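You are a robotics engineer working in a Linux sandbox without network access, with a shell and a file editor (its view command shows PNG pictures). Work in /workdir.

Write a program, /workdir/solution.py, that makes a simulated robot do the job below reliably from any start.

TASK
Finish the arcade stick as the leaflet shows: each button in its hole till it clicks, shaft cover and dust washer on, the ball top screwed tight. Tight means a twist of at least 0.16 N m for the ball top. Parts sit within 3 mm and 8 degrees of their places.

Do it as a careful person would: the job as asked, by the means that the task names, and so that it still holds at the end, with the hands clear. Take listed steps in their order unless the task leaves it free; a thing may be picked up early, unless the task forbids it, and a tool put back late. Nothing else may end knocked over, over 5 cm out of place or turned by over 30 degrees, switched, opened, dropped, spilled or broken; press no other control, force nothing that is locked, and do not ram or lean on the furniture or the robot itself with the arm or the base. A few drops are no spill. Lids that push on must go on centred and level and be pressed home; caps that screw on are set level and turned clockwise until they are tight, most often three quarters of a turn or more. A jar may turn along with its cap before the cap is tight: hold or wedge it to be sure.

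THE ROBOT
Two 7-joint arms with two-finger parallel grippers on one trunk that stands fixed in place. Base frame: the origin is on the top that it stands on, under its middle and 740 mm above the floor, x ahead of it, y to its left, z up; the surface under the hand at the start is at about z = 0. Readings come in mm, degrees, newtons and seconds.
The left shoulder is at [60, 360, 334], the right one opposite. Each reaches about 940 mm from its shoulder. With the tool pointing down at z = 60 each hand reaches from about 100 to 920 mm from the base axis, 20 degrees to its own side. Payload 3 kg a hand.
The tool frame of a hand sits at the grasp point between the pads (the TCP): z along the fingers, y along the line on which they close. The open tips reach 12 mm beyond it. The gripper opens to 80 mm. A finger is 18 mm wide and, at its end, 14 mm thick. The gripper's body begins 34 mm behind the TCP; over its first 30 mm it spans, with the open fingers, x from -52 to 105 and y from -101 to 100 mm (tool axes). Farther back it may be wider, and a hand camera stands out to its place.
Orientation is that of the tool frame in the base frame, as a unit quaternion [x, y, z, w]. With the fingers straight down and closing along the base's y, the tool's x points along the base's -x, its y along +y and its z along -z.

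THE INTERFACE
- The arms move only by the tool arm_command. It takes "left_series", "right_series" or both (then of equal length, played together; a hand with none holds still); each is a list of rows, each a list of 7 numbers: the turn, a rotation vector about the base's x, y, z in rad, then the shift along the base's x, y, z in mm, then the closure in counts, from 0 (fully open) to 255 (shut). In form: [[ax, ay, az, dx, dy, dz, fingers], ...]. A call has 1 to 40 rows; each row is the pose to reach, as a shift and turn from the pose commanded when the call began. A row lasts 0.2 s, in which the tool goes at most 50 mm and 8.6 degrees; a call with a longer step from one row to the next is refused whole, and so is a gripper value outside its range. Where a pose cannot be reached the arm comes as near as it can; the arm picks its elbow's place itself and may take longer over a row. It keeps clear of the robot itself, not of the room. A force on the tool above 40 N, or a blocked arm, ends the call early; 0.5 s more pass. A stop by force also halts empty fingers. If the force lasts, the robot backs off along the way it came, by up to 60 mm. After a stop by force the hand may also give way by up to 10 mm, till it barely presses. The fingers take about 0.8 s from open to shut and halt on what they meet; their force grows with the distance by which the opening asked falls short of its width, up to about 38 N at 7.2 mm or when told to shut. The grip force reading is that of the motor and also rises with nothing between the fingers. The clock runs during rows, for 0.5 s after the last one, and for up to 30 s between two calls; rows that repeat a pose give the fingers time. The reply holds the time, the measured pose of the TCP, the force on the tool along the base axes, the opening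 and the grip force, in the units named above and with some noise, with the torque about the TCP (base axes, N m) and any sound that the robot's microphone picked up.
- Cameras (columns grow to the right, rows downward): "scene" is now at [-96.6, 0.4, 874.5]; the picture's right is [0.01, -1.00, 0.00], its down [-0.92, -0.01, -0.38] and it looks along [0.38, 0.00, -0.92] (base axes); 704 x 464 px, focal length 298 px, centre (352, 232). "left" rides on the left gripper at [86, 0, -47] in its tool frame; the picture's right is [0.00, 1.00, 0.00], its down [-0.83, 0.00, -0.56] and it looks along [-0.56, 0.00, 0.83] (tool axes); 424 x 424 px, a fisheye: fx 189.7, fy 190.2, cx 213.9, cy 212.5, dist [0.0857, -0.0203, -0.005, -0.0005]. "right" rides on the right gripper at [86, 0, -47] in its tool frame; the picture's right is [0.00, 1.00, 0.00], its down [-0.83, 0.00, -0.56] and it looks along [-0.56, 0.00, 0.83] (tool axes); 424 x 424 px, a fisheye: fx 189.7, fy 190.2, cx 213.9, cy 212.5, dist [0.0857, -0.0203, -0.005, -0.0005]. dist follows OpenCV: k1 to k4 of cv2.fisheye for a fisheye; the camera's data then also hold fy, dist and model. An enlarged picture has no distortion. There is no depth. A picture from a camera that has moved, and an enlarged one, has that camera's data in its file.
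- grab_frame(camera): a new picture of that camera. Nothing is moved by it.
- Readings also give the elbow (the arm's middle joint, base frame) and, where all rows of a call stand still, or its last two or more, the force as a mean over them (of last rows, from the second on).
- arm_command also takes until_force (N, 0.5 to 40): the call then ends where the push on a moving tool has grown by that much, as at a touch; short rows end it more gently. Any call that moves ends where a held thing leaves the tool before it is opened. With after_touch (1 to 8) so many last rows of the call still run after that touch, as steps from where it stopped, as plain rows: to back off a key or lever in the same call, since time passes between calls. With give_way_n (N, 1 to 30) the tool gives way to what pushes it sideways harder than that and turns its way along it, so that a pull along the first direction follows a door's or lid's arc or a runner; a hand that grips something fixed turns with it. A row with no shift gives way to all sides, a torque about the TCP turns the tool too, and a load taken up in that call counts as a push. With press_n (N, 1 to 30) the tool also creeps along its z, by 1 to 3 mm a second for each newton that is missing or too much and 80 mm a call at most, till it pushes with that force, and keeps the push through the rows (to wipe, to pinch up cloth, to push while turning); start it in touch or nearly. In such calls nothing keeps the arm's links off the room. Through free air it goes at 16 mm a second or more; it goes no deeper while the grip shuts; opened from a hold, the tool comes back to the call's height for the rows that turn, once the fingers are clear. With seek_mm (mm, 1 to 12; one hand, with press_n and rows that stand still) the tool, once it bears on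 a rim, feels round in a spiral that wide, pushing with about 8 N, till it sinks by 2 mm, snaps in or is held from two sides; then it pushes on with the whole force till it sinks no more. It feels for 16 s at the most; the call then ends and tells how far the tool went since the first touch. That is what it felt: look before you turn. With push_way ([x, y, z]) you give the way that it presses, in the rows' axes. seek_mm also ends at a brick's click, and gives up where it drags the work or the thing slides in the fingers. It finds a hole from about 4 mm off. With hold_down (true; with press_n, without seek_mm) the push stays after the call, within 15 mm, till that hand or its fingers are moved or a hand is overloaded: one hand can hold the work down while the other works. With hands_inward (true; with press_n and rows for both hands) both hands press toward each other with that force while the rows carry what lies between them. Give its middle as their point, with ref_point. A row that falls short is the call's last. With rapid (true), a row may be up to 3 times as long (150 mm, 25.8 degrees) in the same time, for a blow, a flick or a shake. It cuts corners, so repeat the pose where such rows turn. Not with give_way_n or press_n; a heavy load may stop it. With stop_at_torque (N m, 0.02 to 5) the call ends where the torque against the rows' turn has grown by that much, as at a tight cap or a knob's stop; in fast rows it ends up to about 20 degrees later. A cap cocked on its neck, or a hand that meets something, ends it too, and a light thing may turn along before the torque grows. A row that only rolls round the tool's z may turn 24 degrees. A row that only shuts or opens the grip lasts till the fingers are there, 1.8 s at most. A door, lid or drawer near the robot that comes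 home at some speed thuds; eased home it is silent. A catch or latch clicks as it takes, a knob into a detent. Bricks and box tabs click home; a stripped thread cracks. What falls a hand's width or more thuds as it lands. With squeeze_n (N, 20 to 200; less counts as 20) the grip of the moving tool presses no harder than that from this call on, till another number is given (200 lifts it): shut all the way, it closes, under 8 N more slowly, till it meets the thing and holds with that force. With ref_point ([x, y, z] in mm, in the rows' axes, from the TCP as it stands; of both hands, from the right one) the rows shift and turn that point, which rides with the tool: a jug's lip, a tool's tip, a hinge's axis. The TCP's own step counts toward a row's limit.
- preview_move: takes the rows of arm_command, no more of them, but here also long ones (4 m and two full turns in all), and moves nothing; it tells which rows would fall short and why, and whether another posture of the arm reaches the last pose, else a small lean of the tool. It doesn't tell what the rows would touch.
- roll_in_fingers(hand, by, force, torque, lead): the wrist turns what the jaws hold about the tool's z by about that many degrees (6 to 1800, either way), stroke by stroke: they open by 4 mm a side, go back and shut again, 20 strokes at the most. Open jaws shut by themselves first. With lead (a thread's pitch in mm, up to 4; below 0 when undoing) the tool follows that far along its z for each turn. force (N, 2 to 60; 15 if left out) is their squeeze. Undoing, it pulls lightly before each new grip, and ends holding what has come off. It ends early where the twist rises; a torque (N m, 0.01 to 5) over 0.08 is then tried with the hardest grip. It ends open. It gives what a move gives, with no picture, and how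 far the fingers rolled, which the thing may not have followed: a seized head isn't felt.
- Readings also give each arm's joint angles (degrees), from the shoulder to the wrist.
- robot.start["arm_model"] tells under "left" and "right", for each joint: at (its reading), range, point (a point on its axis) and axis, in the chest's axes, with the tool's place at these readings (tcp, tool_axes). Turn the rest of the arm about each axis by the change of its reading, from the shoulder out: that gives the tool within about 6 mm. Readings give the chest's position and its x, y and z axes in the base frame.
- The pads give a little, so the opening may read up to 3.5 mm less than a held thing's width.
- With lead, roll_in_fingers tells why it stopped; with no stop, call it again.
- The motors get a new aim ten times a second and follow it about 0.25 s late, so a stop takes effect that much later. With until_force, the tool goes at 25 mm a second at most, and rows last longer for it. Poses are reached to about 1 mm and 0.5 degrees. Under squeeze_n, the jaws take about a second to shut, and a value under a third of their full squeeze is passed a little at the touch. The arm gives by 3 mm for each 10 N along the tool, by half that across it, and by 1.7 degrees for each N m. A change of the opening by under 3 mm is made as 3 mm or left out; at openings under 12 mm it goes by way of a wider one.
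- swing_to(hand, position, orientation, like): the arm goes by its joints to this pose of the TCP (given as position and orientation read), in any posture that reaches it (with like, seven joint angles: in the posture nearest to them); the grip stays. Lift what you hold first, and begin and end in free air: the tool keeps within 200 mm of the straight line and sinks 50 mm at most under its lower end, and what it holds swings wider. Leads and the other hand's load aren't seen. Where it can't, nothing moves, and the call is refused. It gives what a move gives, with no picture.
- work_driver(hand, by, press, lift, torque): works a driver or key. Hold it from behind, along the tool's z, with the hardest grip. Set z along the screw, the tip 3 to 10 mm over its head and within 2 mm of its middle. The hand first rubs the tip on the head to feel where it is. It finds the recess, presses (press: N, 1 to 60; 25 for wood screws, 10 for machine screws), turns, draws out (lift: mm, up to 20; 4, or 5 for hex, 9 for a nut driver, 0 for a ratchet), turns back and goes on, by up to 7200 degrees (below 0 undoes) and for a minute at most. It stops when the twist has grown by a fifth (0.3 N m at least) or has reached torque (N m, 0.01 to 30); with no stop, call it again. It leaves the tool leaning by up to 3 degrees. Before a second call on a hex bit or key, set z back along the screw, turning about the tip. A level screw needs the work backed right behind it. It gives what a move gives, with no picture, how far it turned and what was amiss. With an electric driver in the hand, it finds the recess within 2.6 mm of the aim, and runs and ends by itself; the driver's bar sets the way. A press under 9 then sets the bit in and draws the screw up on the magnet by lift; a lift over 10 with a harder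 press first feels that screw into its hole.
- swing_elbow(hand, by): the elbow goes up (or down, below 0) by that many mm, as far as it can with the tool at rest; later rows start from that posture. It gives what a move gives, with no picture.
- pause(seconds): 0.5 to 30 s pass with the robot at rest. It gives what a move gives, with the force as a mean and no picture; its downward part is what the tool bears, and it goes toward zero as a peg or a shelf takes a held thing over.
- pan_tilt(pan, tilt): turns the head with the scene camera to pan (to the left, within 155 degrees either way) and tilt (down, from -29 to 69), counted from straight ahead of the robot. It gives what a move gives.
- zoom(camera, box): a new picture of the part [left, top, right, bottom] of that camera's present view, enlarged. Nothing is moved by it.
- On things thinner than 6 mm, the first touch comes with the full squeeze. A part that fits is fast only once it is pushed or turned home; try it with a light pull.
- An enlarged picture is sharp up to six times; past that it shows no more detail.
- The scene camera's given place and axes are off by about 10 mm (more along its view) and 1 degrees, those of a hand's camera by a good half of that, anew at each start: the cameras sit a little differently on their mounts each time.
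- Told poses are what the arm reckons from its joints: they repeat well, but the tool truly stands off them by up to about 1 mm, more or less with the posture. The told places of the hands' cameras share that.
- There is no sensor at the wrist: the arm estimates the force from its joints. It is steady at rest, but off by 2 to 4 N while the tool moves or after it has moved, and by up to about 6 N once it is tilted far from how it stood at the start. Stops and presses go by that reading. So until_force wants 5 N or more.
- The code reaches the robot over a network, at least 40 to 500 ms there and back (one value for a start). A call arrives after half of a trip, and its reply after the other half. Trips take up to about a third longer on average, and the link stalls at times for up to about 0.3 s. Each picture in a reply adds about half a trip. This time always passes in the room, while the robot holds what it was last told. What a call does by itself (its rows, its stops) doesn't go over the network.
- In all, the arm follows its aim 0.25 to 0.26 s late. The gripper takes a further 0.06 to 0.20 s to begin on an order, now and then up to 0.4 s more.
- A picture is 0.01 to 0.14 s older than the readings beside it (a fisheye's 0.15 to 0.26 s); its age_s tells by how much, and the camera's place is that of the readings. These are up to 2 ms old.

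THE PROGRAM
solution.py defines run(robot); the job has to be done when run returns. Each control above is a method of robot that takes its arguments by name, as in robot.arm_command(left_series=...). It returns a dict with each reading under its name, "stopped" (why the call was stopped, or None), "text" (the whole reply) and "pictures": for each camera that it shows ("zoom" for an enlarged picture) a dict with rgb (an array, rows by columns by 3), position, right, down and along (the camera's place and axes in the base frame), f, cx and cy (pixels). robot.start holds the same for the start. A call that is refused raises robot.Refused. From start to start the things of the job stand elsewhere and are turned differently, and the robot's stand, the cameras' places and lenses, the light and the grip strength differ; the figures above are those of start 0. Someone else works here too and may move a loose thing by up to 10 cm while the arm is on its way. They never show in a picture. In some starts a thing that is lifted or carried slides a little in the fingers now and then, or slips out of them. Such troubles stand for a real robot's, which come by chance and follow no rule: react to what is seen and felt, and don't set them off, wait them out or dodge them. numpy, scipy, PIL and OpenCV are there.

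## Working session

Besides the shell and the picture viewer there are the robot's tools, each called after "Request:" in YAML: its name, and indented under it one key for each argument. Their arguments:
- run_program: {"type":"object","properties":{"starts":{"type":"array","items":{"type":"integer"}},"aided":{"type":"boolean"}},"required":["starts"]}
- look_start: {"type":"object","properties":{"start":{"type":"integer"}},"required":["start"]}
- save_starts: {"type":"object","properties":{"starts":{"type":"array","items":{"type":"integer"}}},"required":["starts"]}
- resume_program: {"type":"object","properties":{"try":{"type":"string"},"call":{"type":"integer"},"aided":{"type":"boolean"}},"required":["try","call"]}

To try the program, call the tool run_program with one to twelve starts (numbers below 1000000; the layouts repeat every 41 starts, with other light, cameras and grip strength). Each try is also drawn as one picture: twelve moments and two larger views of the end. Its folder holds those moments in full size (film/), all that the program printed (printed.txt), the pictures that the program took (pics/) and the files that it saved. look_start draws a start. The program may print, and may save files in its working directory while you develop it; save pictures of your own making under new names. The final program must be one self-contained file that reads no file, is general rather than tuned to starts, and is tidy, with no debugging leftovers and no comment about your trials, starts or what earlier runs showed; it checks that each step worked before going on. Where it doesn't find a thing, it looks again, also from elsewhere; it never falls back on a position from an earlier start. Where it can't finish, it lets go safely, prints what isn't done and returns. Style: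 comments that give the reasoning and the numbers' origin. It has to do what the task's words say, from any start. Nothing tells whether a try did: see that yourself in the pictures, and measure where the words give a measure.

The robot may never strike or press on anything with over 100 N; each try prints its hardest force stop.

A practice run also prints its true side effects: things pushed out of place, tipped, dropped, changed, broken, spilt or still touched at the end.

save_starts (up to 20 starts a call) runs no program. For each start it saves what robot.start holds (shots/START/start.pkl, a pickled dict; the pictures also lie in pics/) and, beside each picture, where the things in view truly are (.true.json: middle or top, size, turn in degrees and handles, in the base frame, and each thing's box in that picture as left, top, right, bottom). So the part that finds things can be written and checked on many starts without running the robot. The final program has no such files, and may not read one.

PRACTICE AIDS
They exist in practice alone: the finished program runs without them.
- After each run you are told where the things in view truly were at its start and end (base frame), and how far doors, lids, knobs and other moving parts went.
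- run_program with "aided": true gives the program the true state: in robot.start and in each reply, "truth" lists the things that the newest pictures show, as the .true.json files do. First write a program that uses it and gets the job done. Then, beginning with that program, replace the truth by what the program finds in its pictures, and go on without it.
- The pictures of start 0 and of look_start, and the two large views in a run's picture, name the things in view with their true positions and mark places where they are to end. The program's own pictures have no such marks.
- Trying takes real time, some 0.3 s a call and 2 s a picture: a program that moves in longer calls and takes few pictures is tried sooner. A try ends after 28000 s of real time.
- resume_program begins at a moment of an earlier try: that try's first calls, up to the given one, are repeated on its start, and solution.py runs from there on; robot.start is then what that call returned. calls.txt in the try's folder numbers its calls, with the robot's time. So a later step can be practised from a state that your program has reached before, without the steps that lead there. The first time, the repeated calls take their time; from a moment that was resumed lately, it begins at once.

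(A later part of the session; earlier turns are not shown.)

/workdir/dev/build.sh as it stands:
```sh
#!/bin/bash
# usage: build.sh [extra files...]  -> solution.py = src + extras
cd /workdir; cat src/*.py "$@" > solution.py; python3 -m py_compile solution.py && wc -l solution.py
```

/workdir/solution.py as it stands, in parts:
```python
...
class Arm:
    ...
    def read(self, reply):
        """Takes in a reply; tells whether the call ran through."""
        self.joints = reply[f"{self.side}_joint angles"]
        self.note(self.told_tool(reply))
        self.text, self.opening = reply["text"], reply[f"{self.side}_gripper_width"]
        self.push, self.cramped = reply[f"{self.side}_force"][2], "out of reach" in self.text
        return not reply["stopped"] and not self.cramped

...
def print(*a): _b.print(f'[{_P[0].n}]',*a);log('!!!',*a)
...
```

Request:
run_program:
  starts: [132,136,137,138,139,140,141,142,143,144,145,146]
  aided: true

```text
start 132: the program ran to its end; ended at 966 s after 465 calls; force stops 1, the hardest at 40 N; side effects: none; picture: runs/047_start132/film.png
truly, at the start (base frame, mm): arcade stick case middle [287.0, 31.0, 45.0], turned 8.0 degrees; shaft cover middle [456.0, 192.0, 14.0], turned -151.0 degrees; dust washer middle [339.0, 243.0, 23.0], turned -87.0 degrees; large blue button middle [240.0, -238.0, 14.0], turned -172.0 degrees; large yellow button middle [182.0, 234.0, 14.0], turned 108.0 degrees; large red button middle [455.0, -335.0, 14.0], turned 158.0 degrees; large green button middle [300.0, -240.0, 14.0], turned 102.0 degrees; large red button middle [366.0, -204.0, 14.0], turned 71.0 degrees; large blue button middle [227.0, -134.0, 14.0], turned -89.0 degrees; small orange button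 middle [61.0, 81.0, 14.0], turned 122.0 degrees; ball top middle [107.0, 251.0, 16.0], turned 2.0 degrees; hard drive middle [408.0, 431.0, 54.0], turned -90.0 degrees; hard drive middle [408.0, 393.0, 54.0], turned -90.0 degrees; hard drive middle [408.0, 355.0, 54.0], turned -90.0 degrees; hard drive middle [408.0, 317.0, 54.0], turned -90.0 degrees; thumb nut middle [334.0, 431.0, 26.0], turned -90.0 degrees
truly, at the end (base frame, mm): arcade stick case middle [287.0, 30.0, 45.0], turned 8.0 degrees; shaft cover middle [211.0, 10.0, 66.0], turned -151.0 degrees; dust washer middle [211.0, 10.0, 53.0], turned -72.0 degrees; large blue button middle [374.0, 25.0, 47.0], turned -170.0 degrees; large yellow button middle [332.0, 60.0, 47.0], turned 110.0 degrees; large red button middle [368.0, 64.0, 47.0], turned 173.0 degrees; large green button middle [298.0, 4.0, 47.0], turned 102.0 degrees; large red button middle [335.0, 22.0, 47.0], turned 71.0 degrees; large blue button middle [297.0, 43.0, 47.0], turned -88.0 degrees; small orange button middle [256.0, 84.0, 47.0], turned 104.0 degrees; ball top middle [211.0, 10.0, 97.0], turned 24.0 degrees; server frame middle [320.0, 635.0, 25.0], turned -90.0 degrees; drive spacer middle [465.0, 635.0, 10.0], turned -90.0 degrees; hard drive middle [408.0, 431.0, 54.0], turned -90.0 degrees; game server leaflet middle [619.0, 635.0, 133.0], turned -90.0 degrees; thumb nut middle [334.0, 431.0, 26.0], turned -90.0 degrees
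[465] The arcade stick is finished.

start 136: the program ran to its end; ended at 955 s after 431 calls; force stops 0; side effects: none; picture: runs/047_start136/film.png
truly, at the start (base frame, mm): arcade stick case middle [320.0, 35.0, 45.0], turned -90.0 degrees; shaft cover middle [447.0, -81.0, 14.0], turned 159.0 degrees; dust washer middle [333.0, 276.0, 23.0], turned -92.0 degrees; large blue button middle [185.0, -213.0, 14.0], turned 33.0 degrees; large yellow button middle [216.0, 260.0, 14.0], turned -169.0 degrees; large red button middle [271.0, -192.0, 14.0], turned 110.0 degrees; large green button middle [278.0, -267.0, 14.0], turned 77.0 degrees; large red button middle [151.0, -41.0, 14.0], turned 66.0 degrees; large blue button middle [400.0, -185.0, 14.0], turned -2.0 degrees; small orange button middle [120.0, 29.0, 14.0], turned 110.0 degrees; ball top middle [474.0, 241.0, 16.0], turned -115.0 degrees; hard drive middle [408.0, 405.0, 54.0], turned -90.0 degrees; arcade stick leaflet middle [606.0, -15.0, 133.0], turned -87.0 degrees; hard drive middle [408.0, 443.0, 54.0], turned -90.0 degrees; hard drive middle [408.0, 367.0, 54.0], turned -90.0 degrees; hard drive middle [408.0, 481.0, 54.0], turned -90.0 degrees
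truly, at the end (base frame, mm): arcade stick case middle [320.0, 35.0, 45.0], turned -90.0 degrees; shaft cover middle [312.0, 113.0, 66.0], turned -126.0 degrees; dust washer middle [312.0, 113.0, 53.0], turned -91.0 degrees; large blue button middle [303.0, -51.0, 47.0], turned 33.0 degrees; large yellow button middle [344.0, -14.0, 47.0], turned -170.0 degrees; large red button middle [305.0, -12.0, 47.0], turned 110.0 degrees; large green button middle [293.0, 27.0, 47.0], turned 77.0 degrees; large red button middle [342.0, -51.0, 47.0], turned 56.0 degrees; large blue button middle [332.0, 23.0, 47.0], turned 11.0 degrees; small orange button middle [378.0, 57.0, 47.0], turned 62.0 degrees; ball top middle [312.0, 113.0, 97.0], turned 177.0 degrees; server frame middle [320.0, 685.0, 25.0], turned -90.0 degrees; hard drive middle [408.0, 481.0, 54.0], turned -90.0 degrees; thumb nut middle [334.0, 481.0, 26.0], turned -90.0 degrees; drive spacer middle [465.0, 685.0, 10.0], turned -90.0 degrees; hard drive middle [408.0, 443.0, 54.0], turned -90.0 degrees
[431] The arcade stick is finished.

start 137: the program ran to its end; ended at 1204 s after 591 calls; force stops 1, the hardest at 40 N; side effects: none; picture: runs/047_start137/film.png
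truly, at the start (base frame, mm): arcade stick case middle [320.0, 35.0, 45.0], turned -90.0 degrees; shaft cover middle [193.0, 62.0, 14.0], turned -161.0 degrees; dust washer middle [343.0, 272.0, 23.0], turned -90.0 degrees; large blue button middle [448.0, 57.0, 14.0], turned -15.0 degrees; large yellow button middle [278.0, 234.0, 14.0], turned 110.0 degrees; large red button middle [442.0, -200.0, 14.0], turned 4.0 degrees; large green button middle [305.0, -202.0, 14.0], turned 117.0 degrees; large red button middle [121.0, -174.0, 14.0], turned -126.0 degrees; large blue button middle [130.0, -41.0, 14.0], turned -30.0 degrees; small orange button middle [462.0, 300.0, 14.0], turned -64.0 degrees; ball top middle [380.0, 184.0, 16.0], turned 0.0 degrees; arcade stick leaflet middle [584.0, 49.0, 133.0], turned -90.0 degrees; hard drive middle [408.0, 367.0, 54.0], turned -90.0 degrees; hard drive middle [408.0, 405.0, 54.0], turned -90.0 degrees; hard drive middle [408.0, 443.0, 54.0], turned -90.0 degrees; antenna middle [334.0, 361.0, 47.0], turned -90.0 degrees
truly, at the end (base frame, mm): arcade stick case middle [320.0, 35.0, 45.0], turned -90.0 degrees; shaft cover middle [312.0, 113.0, 66.0], turned -100.0 degrees; dust washer middle [311.0, 113.0, 53.0], turned -90.0 degrees; large blue button middle [303.0, -51.0, 47.0], turned -16.0 degrees; large yellow button middle [344.0, -14.0, 47.0], turned 112.0 degrees; large red button middle [305.0, -12.0, 47.0], turned 4.0 degrees; large green button middle [293.0, 27.0, 47.0], turned 118.0 degrees; large red button middle [342.0, -51.0, 47.0], turned -126.0 degrees; large blue button middle [332.0, 23.0, 47.0], turned -29.0 degrees; small orange button middle [378.0, 57.0, 47.0], turned -64.0 degrees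; ball top middle [312.0, 113.0, 97.0], turned 66.0 degrees; server frame middle [320.0, 685.0, 25.0], turned -90.0 degrees; hard drive middle [408.0, 481.0, 54.0], turned -90.0 degrees; thumb nut middle [334.0, 481.0, 26.0], turned -90.0 degrees; drive spacer middle [465.0, 685.0, 10.0], turned -90.0 degrees; hard drive middle [408.0, 443.0, 54.0], turned -90.0 degrees
[591] The arcade stick is finished.

start 138: the program ran to its end; ended at 861 s after 429 calls; force stops 0; side effects: none; picture: runs/047_start138/film.png
truly, at the start (base frame, mm): arcade stick case middle [320.0, -65.0, 45.0], turned -90.0 degrees; shaft cover middle [193.0, 88.0, 14.0], turned -176.0 degrees; dust washer middle [293.0, 191.0, 23.0], turned -99.0 degrees; large blue button middle [181.0, -160.0, 14.0], turned -161.0 degrees; large yellow button middle [215.0, 162.0, 14.0], turned -16.0 degrees; large red button middle [376.0, -277.0, 14.0], turned 177.0 degrees; large green button middle [98.0, -180.0, 14.0], turned -150.0 degrees; large red button middle [374.0, -385.0, 14.0], turned -156.0 degrees; large blue button middle [306.0, -355.0, 14.0], turned -136.0 degrees; small orange button middle [453.0, -11.0, 14.0], turned 146.0 degrees; ball top middle [445.0, 92.0, 16.0], turned 169.0 degrees; arcade stick leaflet middle [602.0, -102.0, 133.0], turned -86.0 degrees; hard drive middle [408.0, 267.0, 54.0], turned -90.0 degrees; hard drive middle [408.0, 305.0, 54.0], turned -90.0 degrees; hard drive middle [408.0, 343.0, 54.0], turned -90.0 degrees; antenna middle [334.0, 261.0, 47.0], turned -90.0 degrees
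truly, at the end (base frame, mm): arcade stick case middle [319.0, -64.0, 45.0], turned -90.0 degrees; shaft cover middle [310.0, 14.0, 66.0], turned -176.0 degrees; dust washer middle [310.0, 14.0, 53.0], turned -99.0 degrees; large blue button middle [331.0, -76.0, 47.0], turned -160.0 degrees; large yellow button middle [344.0, -113.0, 47.0], turned -16.0 degrees; large red button middle [305.0, -111.0, 47.0], turned 177.0 degrees; large green button middle [292.0, -72.0, 47.0], turned -152.0 degrees; large red button middle [342.0, -150.0, 47.0], turned -138.0 degrees; large blue button middle [303.0, -150.0, 47.0], turned -134.0 degrees; small orange button middle [377.0, -41.0, 47.0], turned 147.0 degrees; ball top middle [310.0, 14.0, 97.0], turned 67.0 degrees; server frame middle [320.0, 585.0, 25.0], turned -90.0 degrees; drive spacer middle [465.0, 585.0, 10.0], turned -90.0 degrees; game server leaflet middle [618.0, 585.0, 133.0], turned -90.0 degrees; card holder middle [340.0, 847.0, 11.0], turned -90.0 degrees
[429] The arcade stick is finished.

start 139: the program ran to its end; ended at 1138 s after 485 calls; force stops 0; side effects: none; picture: runs/047_start139/film.png
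truly, at the start (base frame, mm): arcade stick case middle [298.0, 38.0, 45.0], turned -88.0 degrees; shaft cover middle [254.0, 205.0, 14.0], turned 136.0 degrees; dust washer middle [319.0, 285.0, 23.0], turned -82.0 degrees; large blue button middle [123.0, -37.0, 14.0], turned 122.0 degrees; large yellow button middle [223.0, 257.0, 14.0], turned 2.0 degrees; large red button middle [431.0, 119.0, 14.0], turned 43.0 degrees; large green button middle [226.0, -252.0, 14.0], turned -159.0 degrees; large red button middle [412.0, -326.0, 14.0], turned -160.0 degrees; large blue button middle [395.0, -135.0, 14.0], turned 0.0 degrees; small orange button middle [445.0, 185.0, 14.0], turned 138.0 degrees; ball top middle [453.0, 289.0, 16.0], turned -17.0 degrees; hard drive middle [408.0, 367.0, 54.0], turned -90.0 degrees; hard drive middle [408.0, 405.0, 54.0], turned -90.0 degrees; hard drive middle [408.0, 443.0, 54.0], turned -90.0 degrees; hard drive middle [408.0, 481.0, 54.0], turned -90.0 degrees; antenna middle [334.0, 361.0, 47.0], turned -90.0 degrees
truly, at the end (base frame, mm): arcade stick case middle [298.0, 38.0, 45.0], turned -88.0 degrees; shaft cover middle [288.0, 116.0, 66.0], turned 111.0 degrees; dust washer middle [288.0, 116.0, 53.0], turned -82.0 degrees; large blue button middle [311.0, 26.0, 47.0], turned 171.0 degrees; large yellow button middle [324.0, -10.0, 47.0], turned 5.0 degrees; large red button middle [285.0, -9.0, 47.0], turned 29.0 degrees; large green button middle [272.0, 29.0, 47.0], turned -157.0 degrees; large red button middle [323.0, -47.0, 47.0], turned -160.0 degrees; large blue button middle [284.0, -48.0, 47.0], turned 30.0 degrees; small orange button middle [356.0, 62.0, 47.0], turned 136.0 degrees; ball top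 middle [288.0, 116.0, 97.0], turned 38.0 degrees; server frame middle [320.0, 685.0, 25.0], turned -90.0 degrees; hard drive middle [408.0, 481.0, 54.0], turned -90.0 degrees; thumb nut middle [334.0, 481.0, 26.0], turned -90.0 degrees; drive spacer middle [465.0, 685.0, 10.0], turned -90.0 degrees; hard drive middle [408.0, 443.0, 54.0], turned -90.0 degrees
[485] The arcade stick is finished.

start 140: the program ran to its end; ended at 985 s after 473 calls; force stops 0; side effects: none; picture: runs/047_start140/film.png
truly, at the start (base frame, mm): arcade stick case middle [270.0, -15.0, 45.0], turned -90.0 degrees; shaft cover middle [361.0, 271.0, 6.0], turned 19.0 degrees; dust washer middle [335.0, 224.0, 23.0], turned -77.0 degrees; large blue button middle [83.0, -165.0, 14.0], turned -116.0 degrees; large yellow button middle [242.0, 215.0, 14.0], turned -164.0 degrees; large red button middle [304.0, -315.0, 14.0], turned -24.0 degrees; large green button middle [414.0, -153.0, 14.0], turned 92.0 degrees; large red button middle [391.0, -213.0, 14.0], turned -100.0 degrees; large blue button middle [376.0, -358.0, 14.0], turned 57.0 degrees; small orange button middle [150.0, -209.0, 14.0], turned 161.0 degrees; ball top middle [414.0, 26.0, 16.0], turned -50.0 degrees; hard drive middle [358.0, 317.0, 54.0], turned -90.0 degrees; hard drive middle [358.0, 355.0, 54.0], turned -90.0 degrees; arcade stick leaflet middle [562.0, -10.0, 133.0], turned -90.0 degrees; peg board middle [361.0, 208.0, 13.0], turned -77.0 degrees; hard drive middle [358.0, 393.0, 54.0], turned -90.0 degrees
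truly, at the end (base frame, mm): arcade stick case middle [270.0, -15.0, 45.0], turned -90.0 degrees; shaft cover middle [261.0, 63.0, 66.0], turned 56.0 degrees; dust washer middle [261.0, 63.0, 53.0], turned -77.0 degrees; large blue button middle [282.0, -27.0, 47.0], turned -116.0 degrees; large yellow button middle [294.0, -64.0, 47.0], turned -164.0 degrees; large red button middle [255.0, -62.0, 47.0], turned -25.0 degrees; large green button middle [243.0, -23.0, 47.0], turned 92.0 degrees; large red button middle [292.0, -101.0, 47.0], turned -101.0 degrees; large blue button middle [253.0, -101.0, 47.0], turned 101.0 degrees; small orange button middle [328.0, 7.0, 47.0], turned 160.0 degrees; ball top middle [261.0, 63.0, 97.0], turned 45.0 degrees; server frame middle [270.0, 635.0, 25.0], turned -90.0 degrees; game server leaflet middle [569.0, 635.0, 133.0], turned -90.0 degrees; drive spacer middle [415.0, 635.0, 10.0], turned -90.0 degrees; hard drive middle [358.0, 431.0, 54.0], turned -90.0 degrees; thumb nut middle [284.0, 431.0, 26.0], turned -90.0 degrees
[473] The arcade stick is finished.

start 141: the program ran to its end; ended at 1217 s after 571 calls; force stops 1, the hardest at 40 N; side effects: none; picture: runs/047_start141/film.png
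truly, at the start (base frame, mm): arcade stick case middle [271.0, -80.0, 45.0], turned -91.0 degrees; shaft cover middle [175.0, 248.0, 14.0], turned 4.0 degrees; dust washer middle [268.0, 170.0, 23.0], turned -77.0 degrees; large blue button middle [263.0, -271.0, 14.0], turned 106.0 degrees; large yellow button middle [158.0, 128.0, 14.0], turned -124.0 degrees; large red button middle [101.0, -26.0, 14.0], turned 72.0 degrees; large green button middle [50.0, -183.0, 14.0], turned -165.0 degrees; large red button middle [349.0, -279.0, 14.0], turned 102.0 degrees; large blue button middle [131.0, -180.0, 14.0], turned -144.0 degrees; small orange button middle [389.0, 98.0, 14.0], turned -110.0 degrees; ball top middle [396.0, 240.0, 15.0], turned 145.0 degrees; arcade stick leaflet middle [526.0, -65.0, 133.0], turned -92.0 degrees; hard drive middle [358.0, 317.0, 54.0], turned -90.0 degrees; hard drive middle [358.0, 355.0, 54.0], turned -90.0 degrees; hard drive middle [358.0, 393.0, 54.0], turned -90.0 degrees; hard drive middle [358.0, 431.0, 54.0], turned -90.0 degrees
truly, at the end (base frame, mm): arcade stick case middle [271.0, -80.0, 45.0], turned -91.0 degrees; shaft cover middle [265.0, -1.0, 66.0], turned 18.0 degrees; dust washer middle [265.0, -1.0, 53.0], turned -75.0 degrees; large blue button middle [253.0, -165.0, 47.0], turned 99.0 degrees; large yellow button middle [295.0, -129.0, 47.0], turned -92.0 degrees; large red button middle [256.0, -126.0, 47.0], turned -135.0 degrees; large green button middle [244.0, -87.0, 47.0], turned -152.0 degrees; large red button middle [292.0, -166.0, 47.0], turned 102.0 degrees; large blue button middle [283.0, -92.0, 47.0], turned -143.0 degrees; small orange button middle [330.0, -59.0, 47.0], turned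 -103.0 degrees; ball top middle [265.0, -1.0, 97.0], turned 163.0 degrees; server frame middle [270.0, 635.0, 25.0], turned -90.0 degrees; game server leaflet middle [569.0, 635.0, 133.0], turned -90.0 degrees; drive spacer middle [415.0, 635.0, 10.0], turned -90.0 degrees; hard drive middle [358.0, 431.0, 54.0], turned -90.0 degrees; hard drive middle [358.0, 393.0, 54.0], turned -90.0 degrees
[571] The arcade stick is finished.

start 142: the program ran to its end; ended at 977 s after 490 calls; force stops 1, the hardest at 40 N; side effects: none; picture: runs/047_start142/film.png
truly, at the start (base frame, mm): arcade stick case middle [220.0, -13.0, 45.0], turned -102.0 degrees; shaft cover middle [387.0, -143.0, 14.0], turned 104.0 degrees; dust washer middle [265.0, 236.0, 23.0], turned -85.0 degrees; large blue button middle [371.0, -202.0, 14.0], turned 105.0 degrees; large yellow button middle [426.0, 252.0, 14.0], turned -78.0 degrees; large red button middle [204.0, -201.0, 14.0], turned -91.0 degrees; large green button middle [374.0, -282.0, 14.0], turned -176.0 degrees; large red button middle [298.0, -212.0, 14.0], turned -76.0 degrees; large blue button middle [253.0, -321.0, 14.0], turned -124.0 degrees; small orange button middle [389.0, -28.0, 14.0], turned -106.0 degrees; ball top middle [111.0, 240.0, 16.0], turned 132.0 degrees; arcade stick leaflet middle [566.0, -116.0, 133.0], turned -89.0 degrees; hard drive middle [358.0, 317.0, 54.0], turned -90.0 degrees; hard drive middle [358.0, 355.0, 54.0], turned -90.0 degrees; hard drive middle [358.0, 393.0, 54.0], turned -90.0 degrees; antenna middle [284.0, 311.0, 47.0], turned -90.0 degrees
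truly, at the end (base frame, mm): arcade stick case middle [221.0, -13.0, 45.0], turned -103.0 degrees; shaft cover middle [230.0, 65.0, 66.0], turned 156.0 degrees; dust washer middle [230.0, 65.0, 53.0], turned -86.0 degrees; large blue button middle [230.0, -27.0, 47.0], turned 89.0 degrees; large yellow button middle [233.0, -66.0, 47.0], turned -78.0 degrees; large red button middle [196.0, -56.0, 47.0], turned -89.0 degrees; large green button middle [193.0, -15.0, 47.0], turned -148.0 degrees; large red button middle [223.0, -102.0, 47.0], turned -73.0 degrees; large blue button middle [185.0, -93.0, 47.0], turned -125.0 degrees; small orange button middle [282.0, -4.0, 47.0], turned -96.0 degrees; ball top middle [230.0, 65.0, 97.0], turned -154.0 degrees; server frame middle [270.0, 635.0, 25.0], turned -90.0 degrees; game server leaflet middle [568.0, 635.0, 133.0], turned -90.0 degrees; drive spacer middle [415.0, 635.0, 10.0], turned -90.0 degrees; hard drive middle [358.0, 431.0, 54.0], turned -90.0 degrees; thumb nut middle [284.0, 431.0, 26.0], turned -90.0 degrees
[90] Setback: no red button is at [520. 297.]
[255] Setback: no red button is at [520. 297.]
[490] The arcade stick is finished.

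start 143: the program ran to its end; ended at 868 s after 421 calls; force stops 1, the hardest at 41 N; side effects: none; picture: runs/047_start143/film.png
truly, at the start (base frame, mm): arcade stick case middle [352.0, -76.0, 45.0], turned -100.0 degrees; shaft cover middle [91.0, 119.0, 14.0], turned 48.0 degrees; dust washer middle [381.0, 163.0, 23.0], turned -85.0 degrees; large blue button middle [545.0, -352.0, 14.0], turned -106.0 degrees; large yellow button middle [195.0, -83.0, 14.0], turned -122.0 degrees; large red button middle [345.0, -323.0, 14.0], turned 35.0 degrees; large green button middle [256.0, -285.0, 14.0], turned -145.0 degrees; large red button middle [453.0, -324.0, 14.0], turned -41.0 degrees; large blue button middle [190.0, -166.0, 14.0], turned 110.0 degrees; small orange button middle [254.0, 129.0, 14.0], turned -170.0 degrees; ball top middle [139.0, 109.0, 16.0], turned 8.0 degrees; hard drive middle [408.0, 267.0, 54.0], turned -90.0 degrees; arcade stick leaflet middle [589.0, -58.0, 133.0], turned -91.0 degrees; hard drive middle [408.0, 305.0, 54.0], turned -90.0 degrees; peg board middle [405.0, 143.0, 13.0], turned -85.0 degrees; hard drive middle [408.0, 343.0, 54.0], turned -90.0 degrees
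truly, at the end (base frame, mm): arcade stick case middle [352.0, -76.0, 45.0], turned -100.0 degrees; shaft cover middle [358.0, 2.0, 66.0], turned -136.0 degrees; dust washer middle [358.0, 3.0, 53.0], turned -85.0 degrees; large blue button middle [320.0, -157.0, 47.0], turned -135.0 degrees; large yellow button middle [367.0, -128.0, 47.0], turned -122.0 degrees; large red button middle [329.0, -119.0, 47.0], turned 34.0 degrees; large green button middle [324.0, -79.0, 47.0], turned -144.0 degrees; large red button middle [359.0, -164.0, 47.0], turned -40.0 degrees; large blue button middle [362.0, -90.0, 47.0], turned 111.0 degrees; small orange button middle [413.0, -64.0, 47.0], turned -171.0 degrees; ball top middle [358.0, 3.0, 97.0], turned 84.0 degrees; server frame middle [320.0, 585.0, 25.0], turned -90.0 degrees; drive spacer middle [465.0, 585.0, 10.0], turned -90.0 degrees; game server leaflet middle [619.0, 585.0, 133.0], turned -90.0 degrees; card holder middle [340.0, 847.0, 11.0], turned -90.0 degrees
[421] The arcade stick is finished.

start 144: the program ran to its end; ended at 1044 s after 467 calls; force stops 0; side effects: none; picture: runs/047_start144/film.png
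truly, at the start (base frame, mm): arcade stick case middle [319.0, 24.0, 45.0], turned -88.0 degrees; shaft cover middle [440.0, 79.0, 14.0], turned 140.0 degrees; dust washer middle [375.0, 253.0, 23.0], turned -83.0 degrees; large blue button middle [428.0, -194.0, 14.0], turned -138.0 degrees; large yellow button middle [274.0, 202.0, 14.0], turned 60.0 degrees; large red button middle [304.0, -248.0, 14.0], turned 86.0 degrees; large green button middle [212.0, -209.0, 14.0], turned -155.0 degrees; large red button middle [458.0, 141.0, 14.0], turned 67.0 degrees; large blue button middle [151.0, -7.0, 14.0], turned -60.0 degrees; small orange button middle [187.0, 152.0, 14.0], turned -170.0 degrees; ball top middle [82.0, 188.0, 16.0], turned -36.0 degrees; arcade stick leaflet middle [595.0, 24.0, 133.0], turned -90.0 degrees; hard drive middle [408.0, 367.0, 54.0], turned -90.0 degrees; hard drive middle [408.0, 405.0, 54.0], turned -90.0 degrees; hard drive middle [408.0, 443.0, 54.0], turned -90.0 degrees; antenna middle [334.0, 361.0, 47.0], turned -90.0 degrees
truly, at the end (base frame, mm): arcade stick case middle [318.0, 24.0, 45.0], turned -88.0 degrees; shaft cover middle [308.0, 102.0, 66.0], turned -99.0 degrees; dust washer middle [307.0, 101.0, 53.0], turned -84.0 degrees; large blue button middle [304.0, -63.0, 47.0], turned -122.0 degrees; large yellow button middle [344.0, -24.0, 47.0], turned 62.0 degrees; large red button middle [305.0, -24.0, 47.0], turned 86.0 degrees; large green button middle [291.0, 15.0, 47.0], turned -153.0 degrees; large red button middle [343.0, -61.0, 47.0], turned 66.0 degrees; large blue button middle [330.0, 12.0, 47.0], turned -59.0 degrees; small orange button middle [375.0, 48.0, 47.0], turned -172.0 degrees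; ball top middle [307.0, 102.0, 97.0], turned 75.0 degrees; server frame middle [320.0, 685.0, 25.0], turned -90.0 degrees; hard drive middle [408.0, 481.0, 54.0], turned -90.0 degrees; thumb nut middle [334.0, 481.0, 26.0], turned -90.0 degrees; drive spacer middle [465.0, 685.0, 10.0], turned -90.0 degrees; hard drive middle [408.0, 443.0, 54.0], turned -90.0 degrees
[203] Setback: no red button is at [ 81. 186.]
[467] The arcade stick is finished.

start 145: the program ran to its end; ended at 1021 s after 488 calls; force stops 0; side effects: none; picture: runs/047_start145/film.png
truly, at the start (base frame, mm): arcade stick case middle [340.0, 71.0, 45.0], turned -90.0 degrees; dust washer middle [366.0, 333.0, 23.0], turned -93.0 degrees; large blue button middle [276.0, -166.0, 14.0], turned 128.0 degrees; large yellow button middle [61.0, 225.0, 14.0], turned 123.0 degrees; large red button middle [162.0, -14.0, 14.0], turned 100.0 degrees; large green button middle [421.0, -193.0, 14.0], turned -70.0 degrees; large red button middle [269.0, -243.0, 14.0], turned -149.0 degrees; large blue button middle [109.0, -10.0, 14.0], turned 94.0 degrees; small orange button middle [202.0, 280.0, 14.0], turned -57.0 degrees; ball top middle [186.0, 136.0, 16.0], turned 73.0 degrees; arcade stick leaflet middle [573.0, -20.0, 133.0], turned -92.0 degrees; hard drive middle [408.0, 455.0, 54.0], turned -90.0 degrees; hard drive middle [408.0, 493.0, 54.0], turned -90.0 degrees; hard drive middle [408.0, 417.0, 54.0], turned -90.0 degrees; hard drive middle [408.0, 531.0, 54.0], turned -90.0 degrees; antenna middle [334.0, 449.0, 47.0], turned -90.0 degrees
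truly, at the end (base frame, mm): arcade stick case middle [340.0, 71.0, 45.0], turned -90.0 degrees; shaft cover middle [332.0, 149.0, 66.0], turned -79.0 degrees; dust washer middle [332.0, 149.0, 53.0], turned -93.0 degrees; large blue button middle [323.0, -15.0, 47.0], turned 127.0 degrees; large yellow button middle [364.0, 22.0, 47.0], turned 127.0 degrees; large red button middle [362.0, -15.0, 47.0], turned 111.0 degrees; large green button middle [313.0, 63.0, 47.0], turned -67.0 degrees; large red button middle [325.0, 24.0, 47.0], turned -152.0 degrees; large blue button middle [352.0, 59.0, 47.0], turned 94.0 degrees; small orange button middle [398.0, 93.0, 47.0], turned -145.0 degrees; ball top middle [332.0, 149.0, 97.0], turned 150.0 degrees; hard drive middle [408.0, 531.0, 54.0], turned -90.0 degrees; thumb nut middle [334.0, 531.0, 26.0], turned -90.0 degrees; hard drive middle [408.0, 493.0, 54.0], turned -90.0 degrees; server frame middle [320.0, 735.0, 25.0], turned -90.0 degrees; large heat sink middle [272.0, 519.0, 35.0], turned -90.0 degrees
[255] Setback: no red button is at [187. 136.]
[488] The arcade stick is finished.

start 146: the program ran to its end; ended at 901 s after 452 calls; force stops 0; side effects: none; picture: runs/047_start146/film.png
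truly, at the start (base frame, mm): arcade stick case middle [330.0, -5.0, 45.0], turned -87.0 degrees; dust washer middle [367.0, 224.0, 23.0], turned -80.0 degrees; large blue button middle [92.0, -149.0, 14.0], turned 68.0 degrees; large yellow button middle [168.0, 152.0, 14.0], turned -100.0 degrees; large red button middle [468.0, -65.0, 14.0], turned 83.0 degrees; large green button middle [236.0, -250.0, 14.0], turned -113.0 degrees; large red button middle [124.0, -34.0, 14.0], turned 30.0 degrees; large blue button middle [365.0, -263.0, 14.0], turned 38.0 degrees; small orange button middle [206.0, 213.0, 14.0], turned -167.0 degrees; ball top middle [129.0, 210.0, 16.0], turned -15.0 degrees; hard drive middle [408.0, 355.0, 54.0], turned -90.0 degrees; hard drive middle [408.0, 317.0, 54.0], turned -90.0 degrees; hard drive middle [408.0, 393.0, 54.0], turned -90.0 degrees; arcade stick leaflet middle [600.0, -25.0, 133.0], turned -90.0 degrees; hard drive middle [408.0, 431.0, 54.0], turned -90.0 degrees; game server leaflet middle [618.0, 635.0, 133.0], turned -90.0 degrees
truly, at the end (base frame, mm): arcade stick case middle [330.0, -5.0, 45.0], turned -87.0 degrees; shaft cover middle [318.0, 73.0, 66.0], turned 24.0 degrees; dust washer middle [318.0, 72.0, 53.0], turned -79.0 degrees; large blue button middle [342.0, -16.0, 47.0], turned 65.0 degrees; large yellow button middle [356.0, -53.0, 47.0], turned -100.0 degrees; large red button middle [317.0, -53.0, 47.0], turned 83.0 degrees; large green button middle [303.0, -14.0, 47.0], turned -113.0 degrees; large red button middle [356.0, -90.0, 47.0], turned 65.0 degrees; large blue button middle [317.0, -92.0, 47.0], turned 39.0 degrees; small orange button middle [386.0, 20.0, 47.0], turned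 -171.0 degrees; ball top middle [318.0, 73.0, 97.0], turned 143.0 degrees; server frame middle [320.0, 635.0, 25.0], turned -90.0 degrees; drive spacer middle [465.0, 635.0, 10.0], turned -90.0 degrees; hard drive middle [408.0, 431.0, 54.0], turned -90.0 degrees; game server leaflet middle [618.0, 635.0, 133.0], turned -90.0 degrees; thumb nut middle [334.0, 431.0, 26.0], turned -90.0 degrees
[452] The arcade stick is finished.
```

```bash
cd /workdir; dev/build.sh; wc -l solution.py; awk 'length>100' solution.py | head; grep -n -i -E "hook|trace|debug|truth|pickle|open\(|imwrite|\.save\(|start [0-9]|trial|earlier run" solution.py | head -30; python3 -c "import ast;ast.parse(open('solution.py').read());print('ok')"; python3 -m pyflakes solution.py 2>&1 | head
```

```text
1825 solution.py
1825 solution.py
415:def trace(view, body, reach, screens=()):
482:        _, _, offsets, sure = trace(view, body, 2.5 * near, screens)
494:        traces = [trace(view, body, reach, screens) for view in views]
495:        points, normals, offsets, sure = map(np.concatenate, zip(*traces))
528:        rows, traces = [], []
531:            points, normals, *found = trace(view, case, max(reach, 1.5 * view.at[2] / view.f))
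534:            traces.append(found)
535:        step = robust_step(np.vstack(rows), *map(np.concatenate, zip(*traces)), reach, spread,
ok
python3.13: No module named pyflakes
```

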